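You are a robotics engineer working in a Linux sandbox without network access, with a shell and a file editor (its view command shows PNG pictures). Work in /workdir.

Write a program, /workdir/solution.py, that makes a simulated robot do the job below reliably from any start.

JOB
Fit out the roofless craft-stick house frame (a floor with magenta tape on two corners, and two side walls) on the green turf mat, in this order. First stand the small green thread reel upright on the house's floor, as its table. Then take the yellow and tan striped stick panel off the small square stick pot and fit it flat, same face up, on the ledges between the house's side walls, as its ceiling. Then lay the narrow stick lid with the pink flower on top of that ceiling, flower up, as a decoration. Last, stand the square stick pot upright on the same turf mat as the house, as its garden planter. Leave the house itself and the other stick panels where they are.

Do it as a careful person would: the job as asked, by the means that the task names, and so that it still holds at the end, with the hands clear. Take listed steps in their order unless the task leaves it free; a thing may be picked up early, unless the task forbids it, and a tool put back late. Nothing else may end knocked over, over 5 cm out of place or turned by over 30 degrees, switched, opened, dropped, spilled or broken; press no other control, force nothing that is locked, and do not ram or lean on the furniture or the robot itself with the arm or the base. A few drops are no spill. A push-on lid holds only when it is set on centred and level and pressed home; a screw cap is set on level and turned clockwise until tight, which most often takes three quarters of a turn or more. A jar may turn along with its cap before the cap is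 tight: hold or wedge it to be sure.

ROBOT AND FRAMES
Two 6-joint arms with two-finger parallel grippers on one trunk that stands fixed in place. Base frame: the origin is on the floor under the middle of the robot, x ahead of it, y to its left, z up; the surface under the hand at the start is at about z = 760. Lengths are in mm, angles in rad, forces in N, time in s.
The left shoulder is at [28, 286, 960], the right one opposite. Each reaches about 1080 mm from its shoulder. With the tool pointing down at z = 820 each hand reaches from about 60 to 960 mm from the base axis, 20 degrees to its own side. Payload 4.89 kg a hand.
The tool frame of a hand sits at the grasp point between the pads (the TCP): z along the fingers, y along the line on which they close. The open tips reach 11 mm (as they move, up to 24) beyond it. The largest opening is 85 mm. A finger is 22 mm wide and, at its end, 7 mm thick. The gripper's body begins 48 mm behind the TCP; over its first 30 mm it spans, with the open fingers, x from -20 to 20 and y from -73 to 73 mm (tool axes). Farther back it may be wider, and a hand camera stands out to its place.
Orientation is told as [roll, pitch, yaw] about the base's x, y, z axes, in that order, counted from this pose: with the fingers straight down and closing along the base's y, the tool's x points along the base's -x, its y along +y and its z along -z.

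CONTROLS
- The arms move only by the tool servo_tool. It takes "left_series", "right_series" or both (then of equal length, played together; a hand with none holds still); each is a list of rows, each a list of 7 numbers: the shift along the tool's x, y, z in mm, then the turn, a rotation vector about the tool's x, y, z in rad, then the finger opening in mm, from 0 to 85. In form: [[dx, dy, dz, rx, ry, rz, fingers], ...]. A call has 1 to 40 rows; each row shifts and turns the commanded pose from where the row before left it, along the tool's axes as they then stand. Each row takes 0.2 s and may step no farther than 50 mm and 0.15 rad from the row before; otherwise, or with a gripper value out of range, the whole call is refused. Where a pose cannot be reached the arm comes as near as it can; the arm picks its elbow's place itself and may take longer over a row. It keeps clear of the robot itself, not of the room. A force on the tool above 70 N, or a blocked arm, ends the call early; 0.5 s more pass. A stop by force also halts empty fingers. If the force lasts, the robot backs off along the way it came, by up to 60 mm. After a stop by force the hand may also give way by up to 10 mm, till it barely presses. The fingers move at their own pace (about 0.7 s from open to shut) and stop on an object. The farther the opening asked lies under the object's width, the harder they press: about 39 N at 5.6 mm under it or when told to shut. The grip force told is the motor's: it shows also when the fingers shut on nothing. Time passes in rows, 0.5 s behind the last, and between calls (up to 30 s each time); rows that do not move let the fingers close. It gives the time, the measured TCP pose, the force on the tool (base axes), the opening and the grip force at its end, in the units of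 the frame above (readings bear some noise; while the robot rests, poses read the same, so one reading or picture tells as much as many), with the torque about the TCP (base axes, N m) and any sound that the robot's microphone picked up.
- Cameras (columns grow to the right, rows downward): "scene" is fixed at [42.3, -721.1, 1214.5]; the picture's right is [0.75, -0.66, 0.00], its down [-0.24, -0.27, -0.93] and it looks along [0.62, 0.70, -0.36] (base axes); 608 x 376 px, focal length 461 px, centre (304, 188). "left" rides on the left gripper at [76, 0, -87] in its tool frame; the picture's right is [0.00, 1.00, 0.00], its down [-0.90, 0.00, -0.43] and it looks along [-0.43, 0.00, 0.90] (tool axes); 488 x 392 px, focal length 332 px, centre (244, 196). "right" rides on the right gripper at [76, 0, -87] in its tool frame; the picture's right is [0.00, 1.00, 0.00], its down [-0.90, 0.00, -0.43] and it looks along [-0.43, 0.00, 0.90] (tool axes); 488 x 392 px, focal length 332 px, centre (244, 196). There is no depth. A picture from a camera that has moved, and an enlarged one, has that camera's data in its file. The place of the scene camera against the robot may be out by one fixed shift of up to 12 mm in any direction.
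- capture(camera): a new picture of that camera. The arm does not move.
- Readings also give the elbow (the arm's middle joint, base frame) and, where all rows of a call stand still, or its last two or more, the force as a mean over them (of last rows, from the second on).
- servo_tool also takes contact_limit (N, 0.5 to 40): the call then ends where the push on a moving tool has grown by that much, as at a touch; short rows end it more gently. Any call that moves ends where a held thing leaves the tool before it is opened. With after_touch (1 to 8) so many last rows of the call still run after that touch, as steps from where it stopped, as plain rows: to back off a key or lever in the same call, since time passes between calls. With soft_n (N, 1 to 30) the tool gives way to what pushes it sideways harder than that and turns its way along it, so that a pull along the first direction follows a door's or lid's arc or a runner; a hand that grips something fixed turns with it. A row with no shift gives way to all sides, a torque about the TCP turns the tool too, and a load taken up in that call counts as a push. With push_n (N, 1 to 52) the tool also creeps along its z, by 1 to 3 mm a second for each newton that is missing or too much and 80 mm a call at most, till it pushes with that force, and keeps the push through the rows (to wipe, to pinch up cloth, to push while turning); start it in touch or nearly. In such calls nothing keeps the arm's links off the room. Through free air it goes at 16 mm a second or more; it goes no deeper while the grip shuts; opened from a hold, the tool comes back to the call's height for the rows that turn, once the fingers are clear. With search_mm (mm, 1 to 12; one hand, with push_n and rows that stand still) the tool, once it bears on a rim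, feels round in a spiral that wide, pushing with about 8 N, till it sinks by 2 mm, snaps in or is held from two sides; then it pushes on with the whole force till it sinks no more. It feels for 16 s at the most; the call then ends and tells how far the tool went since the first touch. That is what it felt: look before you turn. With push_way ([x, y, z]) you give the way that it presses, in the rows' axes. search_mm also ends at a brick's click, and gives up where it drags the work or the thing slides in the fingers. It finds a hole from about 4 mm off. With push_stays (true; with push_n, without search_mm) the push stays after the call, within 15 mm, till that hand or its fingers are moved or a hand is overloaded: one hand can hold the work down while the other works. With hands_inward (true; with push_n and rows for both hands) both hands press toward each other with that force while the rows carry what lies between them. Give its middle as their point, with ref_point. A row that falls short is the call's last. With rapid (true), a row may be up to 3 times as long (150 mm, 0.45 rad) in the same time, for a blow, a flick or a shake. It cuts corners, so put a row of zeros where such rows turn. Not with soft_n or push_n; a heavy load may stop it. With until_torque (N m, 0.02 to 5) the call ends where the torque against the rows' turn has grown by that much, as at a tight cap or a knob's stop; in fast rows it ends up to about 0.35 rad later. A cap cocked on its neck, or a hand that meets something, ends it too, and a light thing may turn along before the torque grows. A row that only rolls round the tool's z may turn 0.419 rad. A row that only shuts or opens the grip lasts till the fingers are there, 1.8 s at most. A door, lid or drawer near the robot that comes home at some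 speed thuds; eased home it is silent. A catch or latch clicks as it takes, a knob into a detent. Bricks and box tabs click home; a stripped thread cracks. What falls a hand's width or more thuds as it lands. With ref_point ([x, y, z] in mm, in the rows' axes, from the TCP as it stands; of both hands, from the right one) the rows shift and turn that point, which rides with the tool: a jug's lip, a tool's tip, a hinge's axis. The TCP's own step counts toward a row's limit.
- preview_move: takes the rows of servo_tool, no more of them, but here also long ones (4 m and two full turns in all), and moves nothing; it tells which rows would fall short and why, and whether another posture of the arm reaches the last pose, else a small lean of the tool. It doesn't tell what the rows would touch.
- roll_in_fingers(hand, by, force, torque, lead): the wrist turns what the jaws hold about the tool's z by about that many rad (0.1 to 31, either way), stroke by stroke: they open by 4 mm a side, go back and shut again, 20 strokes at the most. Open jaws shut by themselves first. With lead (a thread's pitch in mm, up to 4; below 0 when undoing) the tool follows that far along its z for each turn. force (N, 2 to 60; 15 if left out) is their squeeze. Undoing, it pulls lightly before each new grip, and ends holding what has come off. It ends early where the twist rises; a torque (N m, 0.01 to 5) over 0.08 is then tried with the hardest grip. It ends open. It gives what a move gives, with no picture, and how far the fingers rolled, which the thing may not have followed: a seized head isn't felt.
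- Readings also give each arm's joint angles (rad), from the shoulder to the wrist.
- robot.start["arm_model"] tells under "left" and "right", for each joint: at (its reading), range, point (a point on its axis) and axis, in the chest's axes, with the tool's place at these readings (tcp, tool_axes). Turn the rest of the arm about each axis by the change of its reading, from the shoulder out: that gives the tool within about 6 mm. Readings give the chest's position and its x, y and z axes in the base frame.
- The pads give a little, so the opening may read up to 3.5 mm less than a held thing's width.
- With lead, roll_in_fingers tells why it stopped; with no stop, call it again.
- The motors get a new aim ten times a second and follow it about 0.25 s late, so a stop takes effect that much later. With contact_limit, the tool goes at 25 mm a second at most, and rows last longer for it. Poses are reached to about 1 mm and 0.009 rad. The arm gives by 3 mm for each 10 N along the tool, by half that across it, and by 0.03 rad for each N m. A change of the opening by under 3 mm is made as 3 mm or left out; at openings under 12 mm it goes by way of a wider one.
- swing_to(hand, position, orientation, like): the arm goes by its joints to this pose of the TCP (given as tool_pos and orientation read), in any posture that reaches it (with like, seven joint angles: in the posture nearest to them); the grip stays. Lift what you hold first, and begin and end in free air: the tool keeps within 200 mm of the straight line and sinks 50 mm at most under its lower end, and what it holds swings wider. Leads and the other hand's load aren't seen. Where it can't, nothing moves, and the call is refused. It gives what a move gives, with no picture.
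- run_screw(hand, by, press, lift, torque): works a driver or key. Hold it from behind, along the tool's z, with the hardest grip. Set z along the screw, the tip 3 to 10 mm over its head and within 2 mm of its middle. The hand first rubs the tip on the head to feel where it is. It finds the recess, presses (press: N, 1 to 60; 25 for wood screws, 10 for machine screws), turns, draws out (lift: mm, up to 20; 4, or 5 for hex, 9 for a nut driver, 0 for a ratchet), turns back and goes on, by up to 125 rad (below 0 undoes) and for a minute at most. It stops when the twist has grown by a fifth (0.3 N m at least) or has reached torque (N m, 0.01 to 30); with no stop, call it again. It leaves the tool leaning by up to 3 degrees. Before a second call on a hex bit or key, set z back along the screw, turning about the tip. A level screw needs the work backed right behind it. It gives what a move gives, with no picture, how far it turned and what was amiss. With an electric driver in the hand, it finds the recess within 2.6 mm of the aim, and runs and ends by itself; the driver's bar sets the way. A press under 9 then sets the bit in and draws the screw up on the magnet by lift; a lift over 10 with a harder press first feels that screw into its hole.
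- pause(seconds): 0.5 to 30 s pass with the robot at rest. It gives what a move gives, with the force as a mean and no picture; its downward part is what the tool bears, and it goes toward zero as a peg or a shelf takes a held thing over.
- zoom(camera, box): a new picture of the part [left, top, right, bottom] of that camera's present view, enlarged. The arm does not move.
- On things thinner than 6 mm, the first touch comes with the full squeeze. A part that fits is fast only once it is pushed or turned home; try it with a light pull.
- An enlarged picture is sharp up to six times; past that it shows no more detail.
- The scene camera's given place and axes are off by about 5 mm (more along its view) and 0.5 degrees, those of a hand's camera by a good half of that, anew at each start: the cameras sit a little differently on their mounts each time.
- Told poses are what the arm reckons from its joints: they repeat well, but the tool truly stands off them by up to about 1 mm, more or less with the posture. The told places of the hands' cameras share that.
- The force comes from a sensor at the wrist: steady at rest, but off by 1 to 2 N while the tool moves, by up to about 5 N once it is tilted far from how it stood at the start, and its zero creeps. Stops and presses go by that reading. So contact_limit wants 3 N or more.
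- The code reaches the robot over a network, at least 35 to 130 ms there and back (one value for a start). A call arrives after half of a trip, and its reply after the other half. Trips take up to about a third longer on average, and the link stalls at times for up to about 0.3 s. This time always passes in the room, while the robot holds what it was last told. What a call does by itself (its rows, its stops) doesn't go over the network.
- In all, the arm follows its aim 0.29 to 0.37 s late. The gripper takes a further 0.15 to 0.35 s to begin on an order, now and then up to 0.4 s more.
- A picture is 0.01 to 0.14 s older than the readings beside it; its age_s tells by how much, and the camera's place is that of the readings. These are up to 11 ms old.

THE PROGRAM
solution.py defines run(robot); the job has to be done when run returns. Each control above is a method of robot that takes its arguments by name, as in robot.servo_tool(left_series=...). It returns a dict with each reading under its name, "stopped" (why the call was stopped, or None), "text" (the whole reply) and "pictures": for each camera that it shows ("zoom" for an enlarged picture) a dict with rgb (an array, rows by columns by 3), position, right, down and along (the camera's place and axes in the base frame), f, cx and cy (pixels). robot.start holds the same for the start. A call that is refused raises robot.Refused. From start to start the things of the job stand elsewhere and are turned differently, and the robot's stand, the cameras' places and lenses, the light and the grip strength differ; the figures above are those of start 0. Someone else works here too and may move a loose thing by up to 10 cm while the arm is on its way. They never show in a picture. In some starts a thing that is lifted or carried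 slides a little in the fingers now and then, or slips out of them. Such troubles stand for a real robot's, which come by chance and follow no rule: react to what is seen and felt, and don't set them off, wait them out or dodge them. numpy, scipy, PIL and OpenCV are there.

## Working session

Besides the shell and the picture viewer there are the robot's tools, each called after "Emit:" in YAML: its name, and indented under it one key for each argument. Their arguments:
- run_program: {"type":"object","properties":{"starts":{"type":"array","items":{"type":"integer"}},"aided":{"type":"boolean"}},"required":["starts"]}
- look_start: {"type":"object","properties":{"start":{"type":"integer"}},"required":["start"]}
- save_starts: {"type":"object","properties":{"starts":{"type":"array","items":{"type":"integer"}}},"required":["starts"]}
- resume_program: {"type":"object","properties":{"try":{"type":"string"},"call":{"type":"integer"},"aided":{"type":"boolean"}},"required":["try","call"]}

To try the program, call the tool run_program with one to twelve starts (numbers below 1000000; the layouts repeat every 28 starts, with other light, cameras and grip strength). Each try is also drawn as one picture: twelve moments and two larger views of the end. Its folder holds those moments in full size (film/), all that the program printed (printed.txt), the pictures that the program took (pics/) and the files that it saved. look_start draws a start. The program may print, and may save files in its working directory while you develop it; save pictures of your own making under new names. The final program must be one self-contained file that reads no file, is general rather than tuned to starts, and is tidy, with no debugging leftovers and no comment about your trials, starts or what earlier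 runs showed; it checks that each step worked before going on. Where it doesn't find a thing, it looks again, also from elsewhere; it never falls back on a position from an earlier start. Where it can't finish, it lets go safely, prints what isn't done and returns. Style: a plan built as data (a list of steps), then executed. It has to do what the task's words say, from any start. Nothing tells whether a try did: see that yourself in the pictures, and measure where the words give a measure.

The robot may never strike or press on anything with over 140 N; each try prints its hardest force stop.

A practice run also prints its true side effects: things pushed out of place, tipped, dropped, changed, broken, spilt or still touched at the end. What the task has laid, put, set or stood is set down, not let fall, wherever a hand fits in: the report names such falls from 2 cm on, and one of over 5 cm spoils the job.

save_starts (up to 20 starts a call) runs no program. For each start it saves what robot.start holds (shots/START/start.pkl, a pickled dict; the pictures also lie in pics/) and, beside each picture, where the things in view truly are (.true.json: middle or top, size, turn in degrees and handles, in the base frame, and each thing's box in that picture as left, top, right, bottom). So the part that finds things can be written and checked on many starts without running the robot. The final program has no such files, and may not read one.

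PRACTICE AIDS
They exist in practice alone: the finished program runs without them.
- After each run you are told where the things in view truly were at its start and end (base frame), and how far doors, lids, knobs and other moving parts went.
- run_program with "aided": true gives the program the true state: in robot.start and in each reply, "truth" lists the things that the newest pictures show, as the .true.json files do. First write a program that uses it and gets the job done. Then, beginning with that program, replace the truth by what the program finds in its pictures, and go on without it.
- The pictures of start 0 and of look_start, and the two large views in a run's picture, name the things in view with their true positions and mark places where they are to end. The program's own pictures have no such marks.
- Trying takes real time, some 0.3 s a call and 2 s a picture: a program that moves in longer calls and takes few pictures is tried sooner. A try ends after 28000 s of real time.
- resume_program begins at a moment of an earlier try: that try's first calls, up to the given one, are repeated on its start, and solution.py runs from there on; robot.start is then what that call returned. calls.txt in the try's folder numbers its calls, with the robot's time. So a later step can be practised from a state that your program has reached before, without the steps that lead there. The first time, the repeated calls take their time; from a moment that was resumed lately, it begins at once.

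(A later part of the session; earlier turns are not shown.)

```bash
cd /workdir && for d in runs/041_start*; do echo "== $d"; grep -E "DROP|TROUBLE| search |Traceback|choose" $d/log.txt | tail -n +2 | cut -c1-150 | sed -E 's/goal \[[^]]*\]//; s/tilt None//'; done
```

```text
== runs/041_start12
[ 57  94.3] search pot [650.2 133.1 760. ] 0 err [ 0.3 -0.   0. ] 0.3 tilt 0
[ 60  97.5] choose left -90 [0] crowd 4.9  house err [-1.5 -0.   2.7] 0.0 
[ 93 149.3] DROP pot from [-170.8   98.    -0.1] to [-250.1  229.5  -76.7] yaw 90.0 tilt 180 view 31
[ 93 149.3] search upturned pot [676.2 192.  760. ] 1 true [676.0, 197.0, 783.0] 90.0 tilt 180
[ 93 149.3] choose right 1 [0] crowd 6.8  house err [-1.5 -0.   2.7] 0.0 
[111 184.1] choose right -65 [0] crowd 0.6  house err [-1.5 -0.   2.7] 0.0 
[128 210.6] choose right -65 [0] crowd 0.4  house err [-1.5 -0.   2.7] 0.0 
[161 269.1] search pot [517.2 -45.2 760. ] -73 err [-1.2 -0.2  0. ] -0.8 tilt 0
[165 278.7] choose left -66 [0] crowd 5.8  house err [-1.5 -0.   2.7] 0.0 
[174 292.4] TROUBLE the left hand did not get where it was sent (stopped in row 2 (left hand): the held thing left the tool; the commanded p
[193 327.9] search pot [494.7 -65.7 760. ] -78 err [-1.5  0.   0. ] 0.2 tilt 0
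[197 338.1] choose left 12 [0] crowd 6.9  house err [-1.5 -0.   2.7] 0.0 
[230 389.1] DROP pot from [-166.5   93.9    0.2] to [-317.   107.4  -72.7] yaw -136.0 tilt 90 view 67
[230 389.1] search tipped pot [616.7  68.4 760. ] -45 true [619.0, 70.0, 787.0] -136.0 tilt 90
[230 389.1] choose right -45 [0] crowd 5.4  house err [-1.5 -0.   2.7] 0.0 
[243 415.3] TROUBLE the right hand did not get where it was sent (stopped in row 8 (right hand): the held thing left the tool; the commanded
[262 452.1] search upturned pot [444.6 -50.6 760. ] -83 true [459.0, -55.0, 793.0] -125.0 tilt 78
[262 452.1] choose right 97 [0] crowd 6.4  house err [-1.5 -0.   2.7] 0.0 
[268 460.0] choose right 97 [0] crowd 6.4  house err [-1.5 -0.   2.7] 0.0 
[275 467.0] TROUBLE the right hand did not get where it was sent (stopped in row 4 (right hand): the force on the tool changed by as much as
[294 502.5] search upturned pot [444.5 -51.2 760. ] -83 true [457.0, -55.0, 793.0] -126.0 tilt 78
[294 502.5] choose right -83 [0] crowd 5.5  house err [-1.5 -0.   2.7] 0.0 
[298 508.9] choose right -90 [0] crowd 6.5  house err [-1.5 -0.   2.7] 0.0 
[307 519.5] choose right -90 [0] crowd 6.5  house err [-1.5 -0.   2.7] 0.0 
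[316 529.8] choose right -90 [0] crowd 6.5  house err [-1.5 -0.   2.7] 0.0 
[325 540.4] choose right -90 [0] crowd 6.5  house err [-1.5 -0.   2.7] 0.0 
[334 550.8] TROUBLE the upturned pot does not stay in one place
[352 583.8] search upturned pot [444.7 -51.5 760. ] -83 true [457.0, -55.0, 793.0] -126.0 tilt 78
[352 583.8] choose right -83 [1] crowd 5.7  house err [-1.5 -0.   2.7] 0.0 
[358 592.6] choose right -83 [1] crowd 5.7  house err [-1.5 -0.   2.7] 0.0 
[362 596.1] TROUBLE the upturned pot is no longer where it was seen
== runs/041_start17
[ 57  90.7] search pot [651.3 233.  760. ] 1 err [ 1.4 -0.1  0. ] 0.6 tilt 0
[ 60  93.5] choose left 8 [0] crowd 4.1  house err [0.9 0.4 1.5] 0.3 
[ 65  97.8] choose left 87 [0] crowd 3.3  house err [0.9 0.4 1.5] 0.3 
[ 99 144.1] DROP pot from [-180.7  100.4    0.7] to [-145.7  162.4  -75.5] yaw -116.0 tilt 0 view 33
[ 99 144.1] search pot [788.9 240.3 760. ] -25 err [ 1.5 -0.9  0. ] 0.7 tilt 0
[102 147.0] choose left -18 [2] crowd 8.4  house err [0.9 0.4 1.5] 0.3 
[138 208.9] DROP pot from [-241.6   99.9   -6.7] to [-342.3   92.7  -69.5] yaw -144.0 tilt 90 view 44
[138 208.9] search tipped pot [596.2 150.4 760. ] -52 true [597.0, 152.0, 789.0] -144.0 tilt 90
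[138 208.9] choose right -52 [0] crowd 9.9  house err [0.9 0.4 1.5] 0.3 
[156 243.4] choose right -65 [0] crowd 1.0  house err [0.9 0.4 1.5] 0.3 
[189 298.6] search pot [ 498.2 -121.6  760. ] -71 err [-0.3 -0.7  0. ] -0.1 tilt 0
[193 307.6] choose left -64 [0] crowd 4.8  house err [0.9 0.4 1.5] 0.3 
== runs/041_start18
[ 57  95.2] search pot [599.7 133.2 760. ] 1 err [-0.2  0.1  0. ] 0.6 tilt 0
[ 60  98.3] choose left -89 [0] crowd 2.8  house err [-0.2 -0.1  1.4] 0.1 
[ 71 116.4] TROUBLE the left hand did not get where it was sent (stopped in row 7 (left hand): the held thing left the tool; the commanded p
[ 89 143.6] search pot [580.9  94.5 760. ] 26 err [-0.7  0.2  0. ] 0.0 tilt 0
[ 92 146.6] choose left -64 [1] crowd 3.7  house err [-0.2 -0.1  1.4] 0.1 
[125 195.7] DROP pot from [-155.3   99.6   -1.1] to [-323.5  140.8  -69.4] yaw 124.0 tilt 90 view 41
[125 195.7] search tipped pot [561.3  97.8 760. ] 33 true [561.0, 102.0, 789.0] 124.0 tilt 90
[125 195.7] choose right 33 [3] crowd 3.5  house err [-0.2 -0.1  1.4] 0.1 
[143 230.7] choose right -65 [0] crowd 0.4  house err [-0.2 -0.1  1.4] 0.1 
[147 237.3] choose right -52 [0] crowd 0.4  house err [-0.2 -0.1  1.4] 0.1 
[180 295.3] search upturned pot [498.9 -33.9 760. ] -60 true [501.0, -33.0, 783.0] 32.0 tilt 180
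[180 295.3] choose right -60 [0] crowd 8.8  house err [-0.2 -0.1  1.4] 0.1 
[192 314.5] TROUBLE the right hand did not get where it was sent (stopped in row 8 (right hand): the held thing left the tool; the commanded
[210 343.4] search upturned pot [552.2 114.6 760. ] -53 true [555.0, 116.0, 783.0] 39.0 tilt 180
[210 343.4] choose right 127 [0] crowd 8.7  house err [-0.2 -0.1  1.4] 0.1 
[228 379.1] choose right 115 [0] crowd 0.8  house err [-0.2 -0.1  1.4] 0.1 
[233 388.1] choose right -62 [0] crowd 0.6  house err [-0.2 -0.1  1.4] 0.1 
[239 398.2] choose right -62 [0] crowd 0.6  house err [-0.2 -0.1  1.4] 0.1 
[243 401.8] TROUBLE the upturned pot is no longer where it was seen
[259 428.8] search upturned pot [483.9  47.3 760. ] -52 true [483.0, 41.0, 783.0] -142.0 tilt 180
[259 428.8] choose right 128 [0] crowd 8.3  house err [-0.2 -0.1  1.4] 0.1 
[277 463.8] choose right 115 [0] crowd 1.0  house err [-0.2 -0.1  1.4] 0.1 
[287 479.3] choose right -63 [0] crowd 1.1  house err [-0.2 -0.1  1.4] 0.1 
[304 510.2] choose right -65 [0] crowd 0.6  house err [-0.2 -0.1  1.4] 0.1 
[308 515.7] choose right -69 [0] crowd 1.0  house err [-0.2 -0.1  1.4] 0.1 
[341 573.0] search pot [596.8 -24.4 760. ] -72 err [-1.6 -0.4  0. ] 0.2 tilt 0
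[345 582.4] choose left 18 [0] crowd 7.6  house err [-0.2 -0.1  1.4] 0.1 
[378 630.3] DROP pot from [-186.   100.    -0.2] to [-222.1   91.4  -61.4] yaw -70.0 tilt 90 view 106
[378 630.3] search upturned pot [674.6  57.9 760. ] 21 true [666.0, 61.0, 797.0] -70.0 tilt 90
[378 630.3] choose right -159 [0] crowd 7.6  house err [-0.2 -0.1  1.4] 0.1 
[388 647.7] choose left -65 [2] crowd 11.2  house err [-0.2 -0.1  1.4] 0.1 
[395 661.8] choose left -65 [2] crowd 11.2  house err [-0.2 -0.1  1.4] 0.1 
[401 667.4] choose left -65 [2] crowd 11.2  house err [-0.2 -0.1  1.4] 0.1 
[418 693.5] choose right -65 [0] crowd 0.7  house err [-0.2 -0.1  1.4] 0.1 
[425 708.8] choose right -65 [0] crowd 0.7  house err [-0.2 -0.1  1.4] 0.1 
[434 719.0] TROUBLE no arm can take the upturned pot where it lies and bring it to its place
[451 749.4] search tipped pot [508.1  10.9 760. ] 25 true [509.0, 13.0, 797.0] -66.0 tilt 90
[451 749.4] choose right 25 [3] crowd 1.7  house err [-0.2 -0.1  1.4] 0.1 
[461 768.1] choose right -11 [0] crowd 6.7  house err [-0.2 -0.1  1.4] 0.1 
[465 773.9] TROUBLE the tipped pot is no longer where it was seen
[481 801.7] search tipped pot [508.   11.1 760. ] 25 true [509.0, 13.0, 797.0] -66.0 tilt 90
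[481 801.7] choose right 25 [3] crowd 1.7  house err [-0.2 -0.1  1.4] 0.1 
[491 819.7] choose right 115 [0] crowd 2.2  house err [-0.2 -0.1  1.4] 0.1 
[496 827.4] choose right 24 [3] crowd 1.6  house err [-0.2 -0.1  1.4] 0.1 
[501 835.0] TROUBLE the tipped pot is no longer where it was seen
[517 862.8] search tipped pot [508.1  11.  760. ] 25 true [509.0, 13.0, 797.0] -66.0 tilt 90
[517 862.8] choose right -155 [3] crowd 1.7  house err [-0.2 -0.1  1.4] 0.1 
[529 887.2] TROUBLE the right hand did not get where it was sent (stopped in row 2 (right hand): the held thing left the tool; the commanded
== runs/041_start2
[ 34  59.3] search panel [651.2 178.4 809. ] 0 err [-0.8 -1.6  0. ] -0.0 tilt 2
[ 38  68.4] TROUBLE no arm can take the panel where it lies and bring it to its place
[ 53  92.8] search panel [650.8 178.7 809. ] 0 err [-1.2 -1.3  0. ] -0.0 tilt 2
[ 57 101.9] TROUBLE no arm can take the panel where it lies and bring it to its place
[ 72 125.3] search panel [651.  178.7 809. ] 0 err [-1.  -1.3  0. ] -0.1 tilt 2
[ 76 133.7] TROUBLE no arm can take the panel where it lies and bring it to its place
[ 91 156.4] TROUBLE the pot is not to be seen
[105 178.7] TROUBLE the pot is not to be seen
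[120 204.5] TROUBLE the pot is not to be seen
[137 230.9] TROUBLE the pot is not to be seen
== runs/041_start4
[ 34  60.9] search panel [551.6 229.8 809. ] 0 err [-0.4 -0.2  0. ] 0.1 tilt 2
[ 38  69.4] TROUBLE no arm can take the panel where it lies and bring it to its place
[ 53  91.5] search panel [551.8 230.  809. ] 0 err [-0.2  0.   0. ] 0.1 tilt 2
[ 57 100.0] TROUBLE no arm can take the panel where it lies and bring it to its place
[ 72 123.4] search panel [551.6 229.6 809. ] 0 err [-0.4 -0.4  0. ] 0.1 tilt 2
[ 76 131.8] TROUBLE no arm can take the panel where it lies and bring it to its place
[ 91 157.6] TROUBLE the pot is not to be seen
[108 185.2] TROUBLE the pot is not to be seen
[125 211.0] TROUBLE the pot is not to be seen
[142 236.0] TROUBLE the pot is not to be seen
== runs/041_start7
[ 57  94.2] search pot [600.1 183.2 760. ] 0 err [0.2 0.1 0. ] 0.4 tilt 0
[ 60  97.3] choose left 7 [0] crowd 3.6  house err [0.  0.4 0.1] 0.3 
[ 93 143.8] DROP pot from [-171.8   92.5   -0.2] to [-236.4   88.9  -68.1] yaw -77.0 tilt 90 view 31
[ 93 143.8] search tipped pot [650.5 114.  760. ] 12 true [652.0, 107.0, 789.0] -77.0 tilt 90
[ 93 143.8] choose right 12 [0] crowd 7.2  house err [0.  0.4 0.1] 0.3 
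[111 180.4] choose right -65 [0] crowd 0.4  house err [0.  0.4 0.1] 0.3 
[144 237.8] search pot [498.3 -21.2 760. ] -72 err [-1.3 -1.3  0. ] 0.3 tilt 0
[148 247.0] choose left -65 [0] crowd 5.2  house err [0.  0.4 0.1] 0.3 
[181 295.4] DROP pot from [-166.    91.3    0.2] to [-302.7  147.6  -74.1] yaw -93.0 tilt 180 view 54
[181 295.4] search upturned pot [582.4 163.8 760. ] -3 true [581.0, 160.0, 783.0] -93.0 tilt 180
[181 295.4] choose right -3 [0] crowd 8.9  house err [0.  0.4 0.1] 0.3 
[199 330.0] choose right -65 [0] crowd 0.6  house err [0.  0.4 0.1] 0.3 
[216 356.8] choose right -65 [0] crowd 0.4  house err [0.  0.4 0.1] 0.3 
[249 415.2] search pot [499.  -21.6 760. ] -72 err [-0.6 -0.6  0. ] 0.8 tilt 0
[253 424.3] choose left -65 [0] crowd 5.1  house err [0.  0.4 0.1] 0.3 
```

```bash
cd /workdir && wc -l src/*.py && cat src/40_steps.py
```

```text
   85 src/10_base.py
  172 src/20_vision.py
  149 src/25_things.py
  263 src/30_hand.py
  500 src/40_steps.py
 1169 total


# ---------------------------------------------------------------- the work

OVERVIEWS = {"right": (-150, -300), "left": (210, 60)}      # where across the table each hand looks down
HOUSE_LOOKOUTS = ((30, 50), (130, 45), (-70, 45))           # y and dip for a first look beyond the table
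INSPECTIONS = ((260, 0, 65), (260, -20, 58), (300, 0, 80), (280, 15, 58))   # distance, heading and dip
ROLLS = np.radians([0, 90, 180, 270])
LOOK_FROM = 90.0                # how high over its way in the hand halts for a look
BACK_OFF = 60.0                 # how far the opened fingers draw back along themselves
WAY_OUT = (-50, 0, 50)          # where the hand goes from there, along the house's axes
TOUCHING = 130.0                # the crowding at which the hand would meet something
PITCH_HEADING = rad(-65)        # across the right arm, so that its wrist can pitch the tool from flat to flat
TABLE_CELLS = grid(np.arange(100, 900, 4.0), np.arange(-600, 600, 4.0), [TABLE_Z]).reshape(200, 300, 3)

# One way to do an errand: `turn` is the thing's symmetry that the grip is taken with.
Way = namedtuple("Way", "hand turn grip joints")
Load = namedtuple("Load", "hand errand trail")


def apart(thing, pose, other):
    """How far the thing's corners lie from each other in these two poses."""
    return np.linalg.norm(pose(thing.solid) - other(thing.solid), axis=1).max()


def intrusion(points, pose, solid, margin=8.0):
    """How deep these points lie in the box about this solid."""
    local = pose.inverse()(points)
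    return max(0.0, np.c_[solid.max(axis=0) - local, local - solid.min(axis=0)].min(axis=1).max() + margin)


class Job:
    """What has been seen so far, and the actions that the plan is made of."""

    def __init__(self, robot):
        self.hands = {name: Hand(robot, name) for name in OVERVIEWS}
        self.left, self.right = self.hands["left"], self.hands["right"]
        self.house = None
        self.clutter = None
        self.places = {}        # by name: things that are at rest, with their poses
        self.goals = {}         # by name: where things that have been brought to the house ought to be
        self.load = None
        self.choice = None      # the way of taking a thing that was chosen last
        self.failed = []        # the choices that ended in trouble

    def make_room(self, hand):
        (self.right if hand is self.left else self.left).park()

    # ---- looking

    def scan_table(self):
        """Views of the whole table. Notes which parts of it are bare."""
        views = [hand.overview(y) for hand in self.hands.values() for y in OVERVIEWS[hand.name]]
        paper = np.array([view.sample(PAPER, view.project(TABLE_CELLS)) for view in views])
        bare = (np.nansum(paper, axis=0) + 0.05) / (np.isfinite(paper).sum(axis=0) + 0.1)
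        self.clutter = ndimage.gaussian_filter(1 - bare, 2)
        return views

    def survey(self, errands):
        views = self.scan_table()
        for errand in errands:
            found = best_first(match for view in views for match in matches(view, [errand.thing], errand.level))
            if found:
                self.places[errand.thing.name] = errand.thing, found[0].pose

    def find_house(self):
        """Find the house from afar, then measure it from in front."""
        self.make_room(self.left)
        for y, dip in HOUSE_LOOKOUTS:
            if not self.left.face([880, y, TABLE_Z + 100], 420, rad(-10), rad(dip), [0]):
                continue
            rough = spot_house(self.left.view())
            if rough and self.left.face(rough([-20, 0, 30]), 280, rough.yaw, rad(50), [math.pi], [WRIST_OVER]):
                house = spot_house(self.left.close_up(rough([-20, 0, 30]), 95))
                if house:
                    self.house = house
                    return
        raise Trouble("the house is not to be seen")

    def mat_view(self, y):
        self.make_room(self.left)
        if not self.left.face(self.house([-110, y, -FLOOR_OVER_MAT]), 330, rad(-10), rad(62), [0]):
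            raise Trouble("the mat is out of reach")
        return self.left.view()

    def candidates(self, shapes, level):
        """What looks like any of these shapes at their usual level, on the mat or on the house's floor."""
        self.left.park()
        views = self.scan_table() + [self.mat_view(0)]
        floor = self.house.p[2]
        for height, front, back, half_width in ((level, -900, -150, 700), (floor - FLOOR_OVER_MAT, -175, -55, 200),
                                                (floor, -55, 55, 55)):
            middle = self.house([(front + back) / 2, 0, 0])
            for view in views:
                for match in matches(view, shapes, height, middle, half_width + 40, least=0.4):
                    x, y, _ = self.house.inverse()(match.pose.p)
                    if front < x < back and abs(y) < half_width:
                        yield match

    def search(self, errand):
        """Look for the thing all over, then closely at the likeliest places. Gives how it lies, and its pose."""
        shapes = [errand.thing] + [steps[0].thing for steps in errand.rescues]
        places = [match.pose.p for match in best_first(self.candidates(shapes, errand.level))]
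        places = [p for k, p in enumerate(places) if all(math.dist(p, better) > 30 for better in places[:k])]
        for place in places[:4]:
            eye = self.left if place[1] > 0 else self.right
            self.make_room(eye)
            if any(eye.face(place, 240, 0, rad(dip), ROLLS, [WRIST_UNDER]) for dip in (80, 70, 60)):
                found = best_first(matches(eye.close_up(place + 20 * UP, 85), shapes, place[2], place, 70))
                if found:
                    return found[0].thing, found[0].pose
        raise Trouble(f"the {errand.thing.name} is not to be seen")

    def in_place(self, errand, eye):
        """Whether the thing is seen where it ought to be, from any of a few sides."""
        self.make_room(eye)
        goal = self.goals[errand.thing.name]
        for distance, heading, dip in INSPECTIONS:
            if eye.face(goal.p, distance, self.house.yaw + eye.side * rad(heading), rad(dip), ROLLS):
                pose = sight(eye.close_up(goal.p, 90), errand.placed, goal, 80)
                if pose and (abs(self.house.R.T @ (pose.p - goal.p))[:2] < errand.tolerance).all():
                    self.places[errand.thing.name] = errand.thing, pose
                    return True
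        return False

    # ---- goals, in the house's frame

    def floor_spot(self):
        """A little toward the front, so that the gripper's body stays outside the walls."""
        return Pose([-21, 0, 0])

    def ledges(self):
        """Post the right hand above the house to watch the panel go in, and measure the house from there."""
        self.make_room(self.right)
        doorway = self.house([-55, 0, 60])
        if not any(self.right.face(doorway, 290, self.house.yaw, rad(dip), [math.pi / 2], [WRIST_UNDER])
                   for dip in (75, 68, 60)):
            raise Trouble("the right hand cannot get above the house")
        view = self.right.close_up(self.house.p, 75)
        house = refine(view, HOUSE_EDGES, self.house, reaches=(6, 4, 3, 2.5))
        if agreement(view, HOUSE_EDGES, house) < 0.3:
            self.find_house()
            raise Trouble("the house was not where it had been")
        self.house = house
        return self.ceiling_spot()

    def ceiling_spot(self):
        return Pose([0, 0, CEILING_OVER_FLOOR])

    def turf_spot(self):
        """The place with the most free turf about it, in front of the house and rather off its doorway."""
        view = self.mat_view(60)
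        cells = grid(np.arange(-200, 0, 2.0), np.arange(-200, 200, 2.0), [-FLOOR_OVER_MAT])
        turf = view.sample(TURF, view.project(self.house(cells))) > 0.5
        room = 2 * ndimage.distance_transform_edt(np.pad(turf.reshape(100, 200), 1))[1:-1, 1:-1].ravel()
        best = (room - 0.05 * abs(cells[:, 1] - 100)).argmax()
        if room[best] < 40:
            raise Trouble("no free turf is to be seen in front of the house")
        return Pose(cells[best])

    def bare_spot(self):
        """A place on the table with room for the hand to either side, where a thing can be pitched over."""
        middle = Pose([520, -40, TABLE_Z], yawed(PITCH_HEADING))
        hands = [Pose(20 * UP, pointing(0, rad(dip)))(hand_hull(70)) for dip in (45, 90, 135)]
        needed = middle(np.concatenate([*hands, grid(range(-50, 51, 10), range(-50, 51, 10), [0])]))
        best = min(grid(range(-80, 81, 20), range(-160, 141, 20), [0]),
                   key=lambda shift: self.crowding(needed + shift) + np.linalg.norm(shift) / 50)
        return self.house.inverse() @ (middle + best)

    # ---- carrying

    def crowding(self, points):
        """How much these points lie among other things."""
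        cells = (points - TABLE_CELLS[0, 0])[:, :2].T / 4
        clutter = ndimage.map_coordinates(self.clutter, cells, order=1) @ ramp(points[:, 2] - TABLE_Z, 90, 10)
        solids = [(pose, np.r_[thing.solid, thing.solid - 100 * UP]) for thing, pose in self.places.values()]
        solids += [(self.house @ pose, solid) for pose, solid in OBSTACLES]
        return clutter + 15 * sum(intrusion(points, *solid) for solid in solids)

    def route(self, errand, frame, take, put):
        """The tool's poses up to the front of the goal: in steps, so that the thing is never far above a surface."""
        on_table = frame.p[2] < errand.level + 10
        under_mat = (self.house @ MAT).inverse()(frame(errand.thing.solid))[:, 0].max() - MAT_EDGE + 15
        drawn_out = [take + self.house.R @ (-under_mat, 0, 4)] if on_table and under_mat > 0 else []
        lifted = [take, *drawn_out][-1] + frame.R @ errand.lift
        stops = [put + self.house.R @ stop for stop in (errand.stops if on_table else errand.stops[-1:])]
        rise = stops[0].p[2] - lifted.p[2]
        return [*drawn_out, lifted, lifted + UP * rise if rise > 0 else stops[0] + UP * -rise, *stops]

    def choose(self, errand, pose, goal):
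        """The least crowded and least twisted way to take the thing with which the arm also gets to the goal."""
        ways = []
        options = itertools.product(enumerate(errand.hands), enumerate(errand.grips), errand.turns)
        for (i, name), (k, grip), angle in options:
            hand, frame, choice = self.hands[name], pose @ Pose(R=yawed(angle)), (errand.thing.name, name, k, angle)
            take = frame @ grip.take
            twist = abs(wrap(math.atan2(take.R[1, 2], take.R[0, 2]) + 0.3 * hand.side))
            crowding = self.crowding(take(hand_hull(errand.opening)))
            cost = crowding + 2 * twist + 20 * i + 2 * k + 10 * self.failed.count(choice)
            if crowding < TOUCHING:
                ways.append((cost, choice, Way(hand, Pose(R=yawed(angle)), grip, None)))
        for _, self.choice, way in sorted(ways):
            frame = pose @ way.turn
            take, put = frame @ way.grip.take, goal @ way.grip.hold
            before, after = frame @ way.grip.before, put.moved(z=-BACK_OFF)
            poses = [before + UP * max(SAFE_Z - before.p[2], LOOK_FROM), before, take,
                     *self.route(errand, frame, take, put), put, after, after + self.house.R @ WAY_OUT]
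            joints = way.hand.arm.can_follow(poses, errand.posture)
            if joints is not None:
                return way._replace(joints=joints)
        raise Trouble(f"no arm can take the {errand.thing.name} where it lies and bring it to its place")

    def approach(self, errand, pose, goal):
        """Bring the open fingers about the thing, looking on the way and following it if it is moved."""
        missed = False
        for _ in range(5):
            way = self.choose(errand, pose, goal)
            if not errand.watched:
                self.make_room(way.hand)
            for stage in range(3):
                frame = pose @ way.turn
                if stage == 0:
                    way.hand.travel(frame @ way.grip.before + LOOK_FROM * UP, way.joints)
                elif stage == 1:
                    way.hand.move(frame @ way.grip.before, errand.opening, stride=20)
                else:
                    way.hand.move(frame @ way.grip.take, stride=5, contact_limit=10)
                view = way.hand.view()
                seen = sight(view, errand.thing, pose, 160, least=0.3)
                if not seen and stage == 0:
                    raise Trouble(f"the {errand.thing.name} is no longer where it was seen")
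                if seen:
                    moved = apart(errand.thing, seen, pose) > (20, 2 * errand.slack, errand.slack)[stage]
                else:
                    moved, missed = not missed, True        # if missed again, it is only hard to make out close by
                pose = clearest(view, errand.thing, [seen], 0.5 if moved else 0.6) or pose
                if moved:
                    break
            else:
                return way, frame
            if stage == 2:
                way.hand.move(frame @ way.grip.before, stride=12)
        raise Trouble(f"the {errand.thing.name} does not stay in one place")

    def grasp(self, errand, hand):
        press = errand.press if errand.press and hand.lower(12) else 0
        shut = any(hand.fingers(*[w for w in errand.closing if w <= max(hand.width, 0)], press=press) for _ in range(3))
        if not (shut and errand.width[0] < hand.width < errand.width[1]):
            hand.fingers(errand.opening, errand.opening)
            raise Trouble(f"the fingers did not close on the {errand.thing.name} as they should")
        self.load = Load(hand, errand, [])

    def carry(self, goal, stride=20.0):
        hand, errand, trail = self.load
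        trail.append(hand.aim)
        hand.move(goal, stride=stride)
        if hand.width < 0.8 * errand.width[0]:
            raise Trouble(f"the {errand.thing.name} has slipped in the fingers")

    def watch(self, thing, way, hold):
        """The tool's pose in the frame of the held thing, as the right hand's camera sees it."""
        expected = way.hand.pose @ hold.inverse() @ way.turn.inverse()
        pose = sight(self.right.close_up(expected.p, 75), thing, expected.level(), 40, least=0.4)
        if not pose or apart(thing, pose, expected) > 30:
            raise Trouble(f"the {thing.name} is not seen where the hand should hold it")
        return (pose @ way.turn).inverse() @ way.hand.pose

    def set_down(self, errand, way, goal):
        """Bring the held thing in over its goal and lower it till it rests; a watched one till it rests true."""
        hand, hold = way.hand, way.grip.hold
        self.goals[errand.thing.name] = goal @ way.turn.inverse()
        if errand.watched:
            hold = self.watch(errand.thing, way, hold)
            self.carry(goal @ hold + self.house.R @ errand.stops[-1], 15)
        self.carry(goal @ hold + UP * errand.hover, 15)
        for _ in range(3):
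            if errand.watched:
                across = self.watch(errand.placed, way, hold)       # between the walls only the stripes stand out
                hold = Pose([hold.p[0], *across.p[1:]], across.R)
                self.carry(goal @ hold + UP * 7, 5)
            if not hand.lower(hand.aim.p[2] - (goal @ hold).p[2] + 10):
                raise Trouble(f"the {errand.thing.name} came down on nothing")
            if not errand.watched:
                break
            resting = hand.pose @ self.watch(errand.placed, way, hold).inverse()
            if abs(goal.inverse()(resting.p)[1]) < 1.2:
                break
            self.carry(hand.aim + UP * 7, 5)
        else:
            raise Trouble(f"the {errand.thing.name} does not settle between the walls")
        self.release(min(hand.width + 11, 85))
        hand.move(hand.aim + self.house.R @ WAY_OUT, 85)

    def release(self, opening):
        hand, self.load = self.load.hand, None
        hand.fingers(opening, opening)
        hand.move(hand.aim.moved(z=-BACK_OFF), stride=12)

    def bring(self, errand, pose):
        """Take the thing from where it is seen and set it down at the errand's goal. Gives the hand that did it."""
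        goal = errand.goal(self)
        goal = self.house @ goal
        way, frame = self.approach(errand, pose, goal)
        self.grasp(errand, way.hand)
        for stop in self.route(errand, frame, way.hand.aim, goal @ way.grip.hold):
            self.carry(stop)
        self.set_down(errand, way, goal)
        return way.hand

    def locate(self, errand):
        """Where the thing lies the right way up. One that has tumbled is turned back first."""
        if errand.thing.name in self.places:
            return self.places.pop(errand.thing.name)[1]
        for _ in range(4):
            thing, pose = self.search(errand)
            if thing is errand.thing:
                return pose
            for step in next(steps for steps in errand.rescues if steps[0].thing is thing):
                self.bring(step, pose)
                pose = self.goals[step.thing.name]
        raise Trouble(f"the {errand.thing.name} does not come to lie the right way up")

    def deliver(self, errand):
        """Take a thing to its place, and see that it is there."""
        thing, eye = errand.thing, self.right if errand.watched else self.hands[errand.hands[0]]
        if thing.name in self.goals and self.in_place(errand, eye):
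            return
        hand = self.bring(errand, self.locate(errand))
        if not self.in_place(errand, eye if errand.watched else hand):
            raise Trouble(f"the {thing.name} is not seen in its place")

    def stand_down(self):
        """Put back what is held, by the way it came, and get both hands clear."""
        if self.load:
            hand, errand, trail = self.load
            hand.wait(1)
            if hand.width > 0.8:
                with suppress(Trouble):
                    for pose in trail[:0:-1]:
                        hand.move(pose, stride=20)
                hand.lower(min(hand.aim.p[2] - (trail[0].p[2] if trail else TABLE_Z) + 3, 250))
                self.release(errand.opening)
            self.load = None
        for hand in sorted(self.hands.values(), key=lambda hand: hand.aim.p[2]):
            with suppress(Trouble):
                if hand.aim.p[2] < SAFE_Z:
                    hand.move(hand.aim.moved(z=-BACK_OFF), stride=12)
            hand.opening = 85.0
            hand.park()


# ---------------------------------------------------------------- the plan

# The tool's pose in the thing's frame before the fingers go in, as they close, and once they hold it.
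Grip = namedtuple("Grip", "before take hold")

Errand = namedtuple("Errand", [
    "thing", "placed",      # how it looks on the table, and at its goal
    "level",                # the height of its frame where it waits
    "hands", "posture",     # who may take it, best first, and with which wrist
    "grips", "turns",       # how it may be taken, best first, and its symmetries
    "lift",                 # in its frame: where the fingers go first with it
    "slack",                # how far it may be from where the fingers are aimed
    "opening", "closing",   # the fingers' opening on the way in, and the openings they shut by
    "press",                # N with which the tips bear on the table while they shut
    "width",                # the openings that mean a good hold
    "goal",                 # gives its place in the house's frame
    "stops", "hover",       # from its place, along the house's axes: where it passes, and how high it comes in
    "watched",              # whether the other hand's camera guides it in
    "tolerance",            # how far along and across the house it may end from its goal
    "rescues",              # for each way in which it may tumble, the errands that turn it back up
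], defaults=(False, None, ()))


def tips_at(point, axes, opening, beyond):
    """The tool pose whose finger tips, at this opening, reach `beyond` past the point."""
    return Pose(point, axes).moved(z=beyond - tip_reach(opening))


def reel_grip():
    """From the side with a flat tool, which fits in at the house's front."""
    pose = tips_at([0, 0, 15.5], pointing(0, rad(27)), 32, 8)
    return Grip(pose + (-40, 0, 40), pose, pose)


def panel_grip():
    """By its faces at the overhanging edge; the lower finger tips it up till it lies along the tool."""
    pose = tips_at([-39, 0, 14.8], pointing(0, rad(12), math.pi / 2), 2, 0)
    return Grip(pose + (-35, 0, 0), pose, Pose([-66, 0, -1], pointing(0, 0, math.pi / 2)))


def lid_grip(dip, roll):
    """By its long edges at the end away from the flower, with the tips' lower corners on the table."""
    pose = tips_at([-36, 0, 0], pointing(0, rad(dip), rad(roll)), 52, 0).moved(x=11 if roll else -11)
    return Grip(pose + 27 * UP, pose + 5 * UP, pose)


def straight_in(pose):
    return Grip(pose.moved(z=-55), pose, pose)


def pot_grip(dip, roll):
    """Across either pair of its sides, clear of the bow at its near corner."""
    return straight_in(tips_at([6, 0, 26], pointing(0, rad(dip), rad(roll)), 62, 5))


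def fetch(thing, point, opening, width, headings, slants):
    """The errand that brings a tumbled thing to a bare spot. A slant is a dip, and how far short of `point` it ends."""
    grips = [straight_in(tips_at(point, pointing(heading, dip), width[1], -short) + 11 * math.cos(dip) * UP)
             for dip, short in slants for heading in np.radians(headings)]
    return Errand(
        thing, thing, TABLE_Z, ("right", "left"), WRIST_UNDER, grips, (0,),
        lift=(0, 0, 25), slack=6,
        opening=opening, closing=(*range(opening, width[0], -4), 0, 0), press=0, width=width,
        goal=Job.bare_spot, stops=[(0, 0, 62)], hover=12)


def pitch_over(thing, point, opening, width, dips):
    """Two errands: fetch the thing, then take it from one side and set it down from the other, a quarter turned."""
    first = fetch(thing, point, opening, width, (0, 180, 90, 270), SLANTS)
    take = tips_at(point, pointing(0, rad(dips[0])), width[1], 0).moved(x=11)
    axes = pointing(math.pi, rad(dips[1]), 0)
    pitched = take.inverse()(thing.solid) @ axes.T
    hold = Pose([*-pitched.mean(axis=0)[:2], -pitched[:, 2].min()], axes)
    return [first._replace(turns=(0, math.pi)),
            first._replace(hands=("right",), grips=[Grip(take + 45 * UP, take, hold)], stops=[(0, 0, 35)], hover=18)]


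def roll_lid_over():
    """The shutting fingers roll an upturned lid up on its edge; it is set down leaning toward its bare side."""
    errand = fetch(UPTURNED_LID, (-30, 2, 3), 58, (1, 44), (0, 180), SLANTS[:2])
    sways = [Pose(36 * abs(math.sin(angle)) * UP, turn([angle, 0, 0])) for angle in np.radians([0, 20, -20])]
    leans = [Pose(R=yawed(angle) @ turn([rad(-40), 0, 0])) for angle in (math.pi, 0)]
    grips = [Grip(sway @ grip.before, sway @ grip.take, lean @ grip.hold)
             for sway in sways for grip in errand.grips for lean in leans]
    return [errand._replace(grips=grips, press=4, hover=22)]


SLANTS = ((rad(85), 0), (rad(65), 0), (rad(45), 0), (rad(40), 12))      # the flat ones reach under the mat's edge
TIPPED_POT_RESCUE = pitch_over(TIPPED_POT, (0, 0, 24), 85, (38, 78), dips=(48, 48))
UPTURNED_POT_RESCUE = pitch_over(UPTURNED_POT, (0, 0, 12), 85, (51, 78), dips=(48, 48)) + TIPPED_POT_RESCUE[1:]
TIPPED_REEL_RESCUE = pitch_over(TIPPED_REEL, (0, 0, 4), 55, (17, 35), dips=(48, 52))

LID_GRIPS = [lid_grip(*how) for how in ((75, 180), (70, 180), (65, 180), (75, 0), (65, 0), (60, 180), (55, 180))]
POT_GRIPS = [pot_grip(*how) for how in ((85, 0), (70, 0), (45, 180))]

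STAND_REEL = Errand(
    REEL, REEL, TABLE_Z, ("left", "right"), WRIST_OVER, [reel_grip()], np.radians(range(-120, 121, 10)),
    lift=(-18, 0, 19), slack=5,
    opening=60, closing=(44, 36, 0, 0), press=0, width=(28, 35),
    goal=Job.floor_spot, stops=[(-250, 0, -32), (-220, 0, 26)], hover=14,
    tolerance=(20, 30), rescues=[TIPPED_REEL_RESCUE])
FIT_PANEL = Errand(
    PANEL, PANEL_IN_HOUSE, TABLE_Z + PANEL_ON_POT, ("left",), WRIST_OVER, [panel_grip()], (0, math.pi),
    lift=(0, 0, 30), slack=12,
    opening=54, closing=(46, 38, 30, 22, 14, 0), press=0, width=(1, 6),
    goal=Job.ledges, stops=[(-135, 0, 15)], hover=15,
    tolerance=(15, 4), watched=True)
LAY_LID = Errand(
    LID, LID_ON_WOOD, TABLE_Z, ("right", "left"), WRIST_UNDER, LID_GRIPS, (0,),
    lift=(0, 0, 25), slack=5,
    opening=52, closing=(49, 46, 43, 40, 37, 0, 0, 0), press=4, width=(38, 44),
    goal=Job.ceiling_spot, stops=[(-250, 0, -107), (-250, 0, -68), (-130, 0, -68), (-130, 0, 30)], hover=22,
    tolerance=(42, 40), rescues=[roll_lid_over()])
STAND_POT = Errand(
    POT, POT, TABLE_Z, ("left", "right"), WRIST_UNDER, POT_GRIPS, np.radians([7, -90, 90, 187]),
    lift=(0, 0, 25), slack=7,
    opening=85, closing=(78, 70, 62, 0, 0), press=0, width=(51, 76),
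    goal=Job.turf_spot, stops=[(-175, 0, -52), (-175, 0, 20), (-20, 0, 20)], hover=18,
    tolerance=(16, 25), rescues=[TIPPED_POT_RESCUE, UPTURNED_POT_RESCUE])

PLAN = [
    ("look over the table", Job.survey, [STAND_REEL, FIT_PANEL, LAY_LID]),
    ("find the house", Job.find_house),
    ("stand the reel on the house's floor", Job.deliver, STAND_REEL),
    ("fit the panel on the ledges", Job.deliver, FIT_PANEL),
    ("lay the lid on the ceiling", Job.deliver, LAY_LID),
    ("stand the pot on the turf mat", Job.deliver, STAND_POT),
]
ATTEMPTS = 15


def run(robot):
    job = Job(robot)
    for index, (says, action, *details) in enumerate(PLAN):
        for _ in range(ATTEMPTS):
            try:
                action(job, *details)
                break
            except (Trouble, robot.Refused) as trouble:
                print(f"Could not {says}: {trouble}")
                job.failed.append(job.choice)
                with suppress(Trouble, robot.Refused):
                    job.stand_down()
        else:
            print("Not done: " + "; ".join(step[0] for step in PLAN[index:]))
            return
    with suppress(Trouble, robot.Refused):
        job.stand_down()
    print("All four things are in their places.")
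```

```bash
cd /workdir && cat src/10_base.py src/25_things.py
```

```text
"""Fit out the craft-stick house: reel on its floor, panel on its ledges, lid on the panel, pot on the mat."""
import itertools
import math
from collections import namedtuple
from contextlib import suppress

import cv2
import numpy as np
from scipy import ndimage, optimize
from scipy.spatial.transform import Rotation

rad = math.radians
UP = np.array([0.0, 0.0, 1.0])
TOOL_DOWN = np.diag([-1.0, 1.0, -1.0])


class Trouble(Exception):
    """A step did not go as it should; the message says how."""


# ---------------------------------------------------------------- geometry

def turn(vector):
    return Rotation.from_rotvec(vector).as_matrix()


def turn_vector(matrix):
    return Rotation.from_matrix(matrix).as_rotvec()


def yawed(angle):
    return turn([0.0, 0.0, angle])


def wrap(angle, period=2 * math.pi):
    return (angle + period / 2) % period - period / 2


def squared_up(matrix):
    u, _, v = np.linalg.svd(matrix)
    return u @ v


class Pose:
    """A rigid frame: origin p and axes R. Called on points, it maps them into its parent frame."""

    def __init__(self, p=(0, 0, 0), R=np.eye(3)):
        self.p, self.R = np.array(p, float), np.array(R, float)

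    def __call__(self, points):
        return np.asarray(points, float) @ self.R.T + self.p

    def __matmul__(self, other):
        return Pose(self(other.p), self.R @ other.R)

    def __add__(self, shift):
        return Pose(self.p + shift, self.R)

    def inverse(self):
        return Pose(-self.R.T @ self.p, self.R.T)

    def moved(self, x=0.0, y=0.0, z=0.0):
        """This frame shifted along its own axes."""
        return Pose(self([x, y, z]), self.R)

    @property
    def yaw(self):
        return math.atan2(self.R[1, 0], self.R[0, 0])

    @property
    def tilt(self):
        return math.acos(np.clip(self.R[2, 2], -1, 1))

    def level(self):
        return Pose(self.p, yawed(self.yaw))


def pointing(heading, dip, roll=math.pi):
    """Tool axes with the fingers toward `heading`, `dip` under the horizon; roll pi puts the camera on top."""
    return yawed(heading) @ turn([0.0, dip - math.pi / 2, 0.0]) @ TOOL_DOWN @ yawed(roll)


def tip_reach(opening):
    """How far the finger tips stand beyond the TCP; they swing on 57.5 mm links."""
    return math.sqrt(57.5 ** 2 - (opening / 2 - 5.7) ** 2) - 33.0


# ---------------------------------------------------------------- the things of the job

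TABLE_Z = 760.0
FLOOR_OVER_MAT = 20.0
CEILING_OVER_FLOOR = 75.0
PANEL_ON_POT = 49.0


def prism(corners, bottom, top):
    return np.array([(x, y, z) for x, y in corners for z in (bottom, top)], float)


def silhouette(colour, solid):
    """For a convex solid, a function that gives the edges of its outline in a view."""
    def edges(view, pose):
        corners = solid[cv2.convexHull(view.project(pose(solid)).astype(np.float32), returnPoints=False)[:, 0]]
        eye = pose.inverse()(view.camera.p)
        sides = []
        for start, end in zip(corners, np.roll(corners, -1, axis=0)):
            normal = np.cross(end - start, start - eye)
            normal *= np.sign(normal @ (start - solid.mean(axis=0))) / np.linalg.norm(normal)
            sides.append(edge(colour, start, end, normal))
        return joined(sides)
    return edges


# A thing's frame has its origin on the face that it rests on; the panel's lies on its top face.
# `key` is the middle of its largest patch of `colour`, and `radii` the sizes which that patch may have.
Thing = namedtuple("Thing", "name colour key radii yaws edges solid")
Match = namedtuple("Match", "likeness thing pose")

REEL_SOLID = prism(circle(0, 0, 16)[1:], 0, 20)
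REEL_EDGES = rim(GREEN, circle(0, 0, 16), 20) + rim(GREEN, circle(0, 0, 6.2, 12)[::-1], 20)
REEL = Thing("reel", GREEN, (0, 0, 16), (9.5, 26), [0], lambda view, pose: REEL_EDGES, REEL_SOLID)

PANEL_STRIPES = joined([edge(PALE, (-50, y, 0), (50, y, 0), (0, side, 0), 6)
                        for y, side in ((35, 1), (15, -1), (-15, 1), (-25, -1))])
PANEL_EDGES = joined([PANEL_STRIPES]
                     + [edge(WOOD, (56.3 * s, -55, 0), (56.3 * s, 55, 0), (s, 0, 0), 10) for s in (-1, 1)]
                     + [edge(WOOD, (-50, 55 * s, 0), (50, 55 * s, 0), (0, s, 0), 6) for s in (-1, 1)])
PANEL = Thing("panel", WOOD, (0, 0, 0), (33, 88), np.radians(range(0, 360, 5)), lambda view, pose: PANEL_EDGES,
              block((-57, 57), (-55, 55), (-4, 0)))
PANEL_IN_HOUSE = PANEL._replace(edges=lambda view, pose: PANEL_STRIPES)

LID_MARKS = joined([rim(PINK, circle(29.5 + 14.7 * math.cos(a), 7.8 + 14.7 * math.sin(a), 6.7, 4, a - 1.3, 2.6), 20)
                    for a in np.radians(range(-20, 340, 72))]
                   + [edge(PINK, (-44 + 2 * s, -17, 3), (-42.2 + 2 * s, 16, 3), (s, 0, 0)) for s in (-1, 1)])
LID_EDGES = LID_MARKS + rim(WOOD, [(5, 19.4), (-22, 17.5)], 2) + rim(WOOD, [(-38, -20), (30, -23.6)], 2)
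LID = Thing("lid", PINK, (29.5, 7.8, 20), (9.5, 26), np.radians(range(0, 360, 5)), lambda view, pose: LID_EDGES,
            np.r_[block((-51, 49), (-24, 20), (0,)), prism(circle(29.5, 7.8, 21, 8), 18, 26)])
LID_ON_WOOD = LID._replace(edges=lambda view, pose: LID_MARKS)

POT_RIM = np.array([(29.3, 37.6), (-28.7, 30.6), (-29.3, -37.6), (28.7, -30.6)])
POT_SOLID = np.r_[prism(POT_RIM, 33, 43.5), prism(0.96 * POT_RIM, 0, 1)]
POT = Thing("pot", WOOD, (0, 0, 30), (18, 50), np.radians(range(-90, 90, 6)), silhouette(WOOD, POT_SOLID), POT_SOLID)


def tumbled(name, colour, solid, radii):
    """A thing as it may lie after a fall, known by its outline alone."""
    yaws = np.radians(range(-90, 90, 6))
    return Thing(name, colour, solid.mean(axis=0), radii, yaws, silhouette(colour, solid), solid)


TIPPED_REEL = tumbled("tipped reel", THREAD, prism(circle(16, 0, 15)[1:], -10, 10)[:, ::-1], (6.5, 18))
TIPPED_POT = tumbled("tipped pot", WOOD, block((-21, 21), (-32, 32), (0, 61)), (15, 42))
UPTURNED_POT = tumbled("upturned pot", WOOD, POT_SOLID * [1, -1, -1] + 43.5 * UP, (18, 50))

# It rests aslant on its flower, which peeps out under the high side.
UPTURNED_LID_SOLID = np.array([(-49, 18, 1), (-49, -14.5, 14), (48, -21, 27), (48, 23, 10)])
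UPTURNED_LID = Thing("upturned lid", PINK, (31, -23, 8), (3, 18), LID.yaws, silhouette(WOOD, UPTURNED_LID_SOLID),
                     UPTURNED_LID_SOLID)

# The house's frame lies in the middle of its floor, x leading in from the side with the tapes.
HOUSE_FRONT = joined([edge(MAGENTA, (-55.5, 43.7 * s, 0), (-51, 43.7 * s, 0), (0, -s, 0), 0.5) for s in (-1, 1)]
                     + [edge(MAGENTA, (-49.8, 45 * s, 0), (-49.8, 51 * s, 0), (1, 0, 0), 2) for s in (-1, 1)]
                     + [edge(LIGHT, (-56.6, -40, 0), (-56.6, 40, 0), (-1, 0, 0))])
HOUSE_EDGES = HOUSE_FRONT + edge(WOOD, (56.7, -45, 0), (56.7, 45, 0), (1, 0, 0))
TAPE = (-53.0, 49.5)

# The mat lies a little askew under the house, and juts out over its stand.
MAT = Pose(-FLOOR_OVER_MAT * UP, yawed(rad(-4.5)))
MAT_EDGE = -160.0
OBSTACLES = [(Pose(), block((-60, 65), (-56, 56), (-50, 0))),               # floor
             (Pose(), block((-60, 65), (-64, -56), (-50, 136))),            # walls
             (Pose(), block((-60, 65), (56, 64), (-50, 136))),
             (MAT, block((MAT_EDGE, 120), (-212, 158), (-26, -8))),         # mat
             (MAT, block((MAT_EDGE + 24, 120), (-410, 158), (-100, -8)))]   # stand

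NEAR_SHIFTS = grid(np.arange(-10, 10.1, 2.5), np.arange(-10, 10.1, 2.5), [0])


def likeness(view, thing, pose):
    return agreement(view, thing.edges(view, pose), pose)


def clearest(view, thing, poses, least=0.5):
    """The one of these poses at which the picture shows the thing best, or None if it shows at none."""
    best = max(filter(None, poses), key=lambda pose: likeness(view, thing, pose), default=None)
    return best if best and likeness(view, thing, best) > least else None


def settled(view, thing, guesses):
    """The thing's pose fitted to the picture, starting close to the best of these guesses."""
    scores = np.array([agreement(view, thing.edges(view, pose), pose, 2.5, NEAR_SHIFTS) for pose in guesses])
    guess, shift = np.unravel_index(scores.argmax(), scores.shape)
    pose = guesses[guess] + NEAR_SHIFTS[shift]
    return refine(view, thing.edges(view, pose), pose, (0, 1, 5) if len(thing.yaws) > 1 else (0, 1))


def matches(view, things, level, near=(0, 0, 0), within=math.inf, least=0.5):
    """Where the picture shows any of these things resting at this level."""
    for thing in things:
        for centre, radius in view.patches(thing.colour):
            key = view.on_level(centre, level + thing.key[2])
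            size = radius * view.pixel_size(key)
            if thing.radii[0] < size < thing.radii[1] and math.dist(key[:2], near[:2]) < within:
                pose = settled(view, thing, [Pose(key, yawed(a)).moved(*-np.array(thing.key)) for a in thing.yaws])
                match = Match(likeness(view, thing, pose), thing, pose)
                if match.likeness > least:
                    yield match


def best_first(found):
    return sorted(found, key=lambda match: -match.likeness)


def sight(view, thing, expected, within, least=0.5):
    """The pose of a thing that ought to be at `expected`, or None if the picture doesn't show it thereabouts."""
    elsewhere = [match.pose for match in matches(view, [thing], expected.p[2], expected.p, within)]
    return clearest(view, thing, [settled(view, thing, [expected]), *elsewhere], least)


def spot_house(view):
    """The house's pose, from the pair of magenta patches that has its floor's edges about it; else None."""
    patches = [centre for centre, radius in view.patches(MAGENTA, 0.3) if radius < 0.025 * view.f]
    best_score, best = 0.3, None
    for pair in itertools.combinations(patches, 2):
        eye = view.camera.p
        rays = view.on_level(np.array(pair), eye[2] - 1) - eye
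        right, left = sorted(eye + rays * 2 * TAPE[1] / np.linalg.norm(rays[0] - rays[1]), key=lambda p: p[1])
        pose = Pose((left + right) / 2, yawed(math.atan2(right[0] - left[0], left[1] - right[1]))).moved(x=-TAPE[0])
        if TABLE_Z < pose.p[2] < TABLE_Z + 200 and abs(pose.yaw) < rad(45):
            pose = refine(view, HOUSE_EDGES, pose, (0, 1, 2, 5), (6, 4, 3, 2.5))
            score = agreement(view, HOUSE_EDGES, pose)
            if score > best_score:
                best_score, best = score, pose
    return best
```

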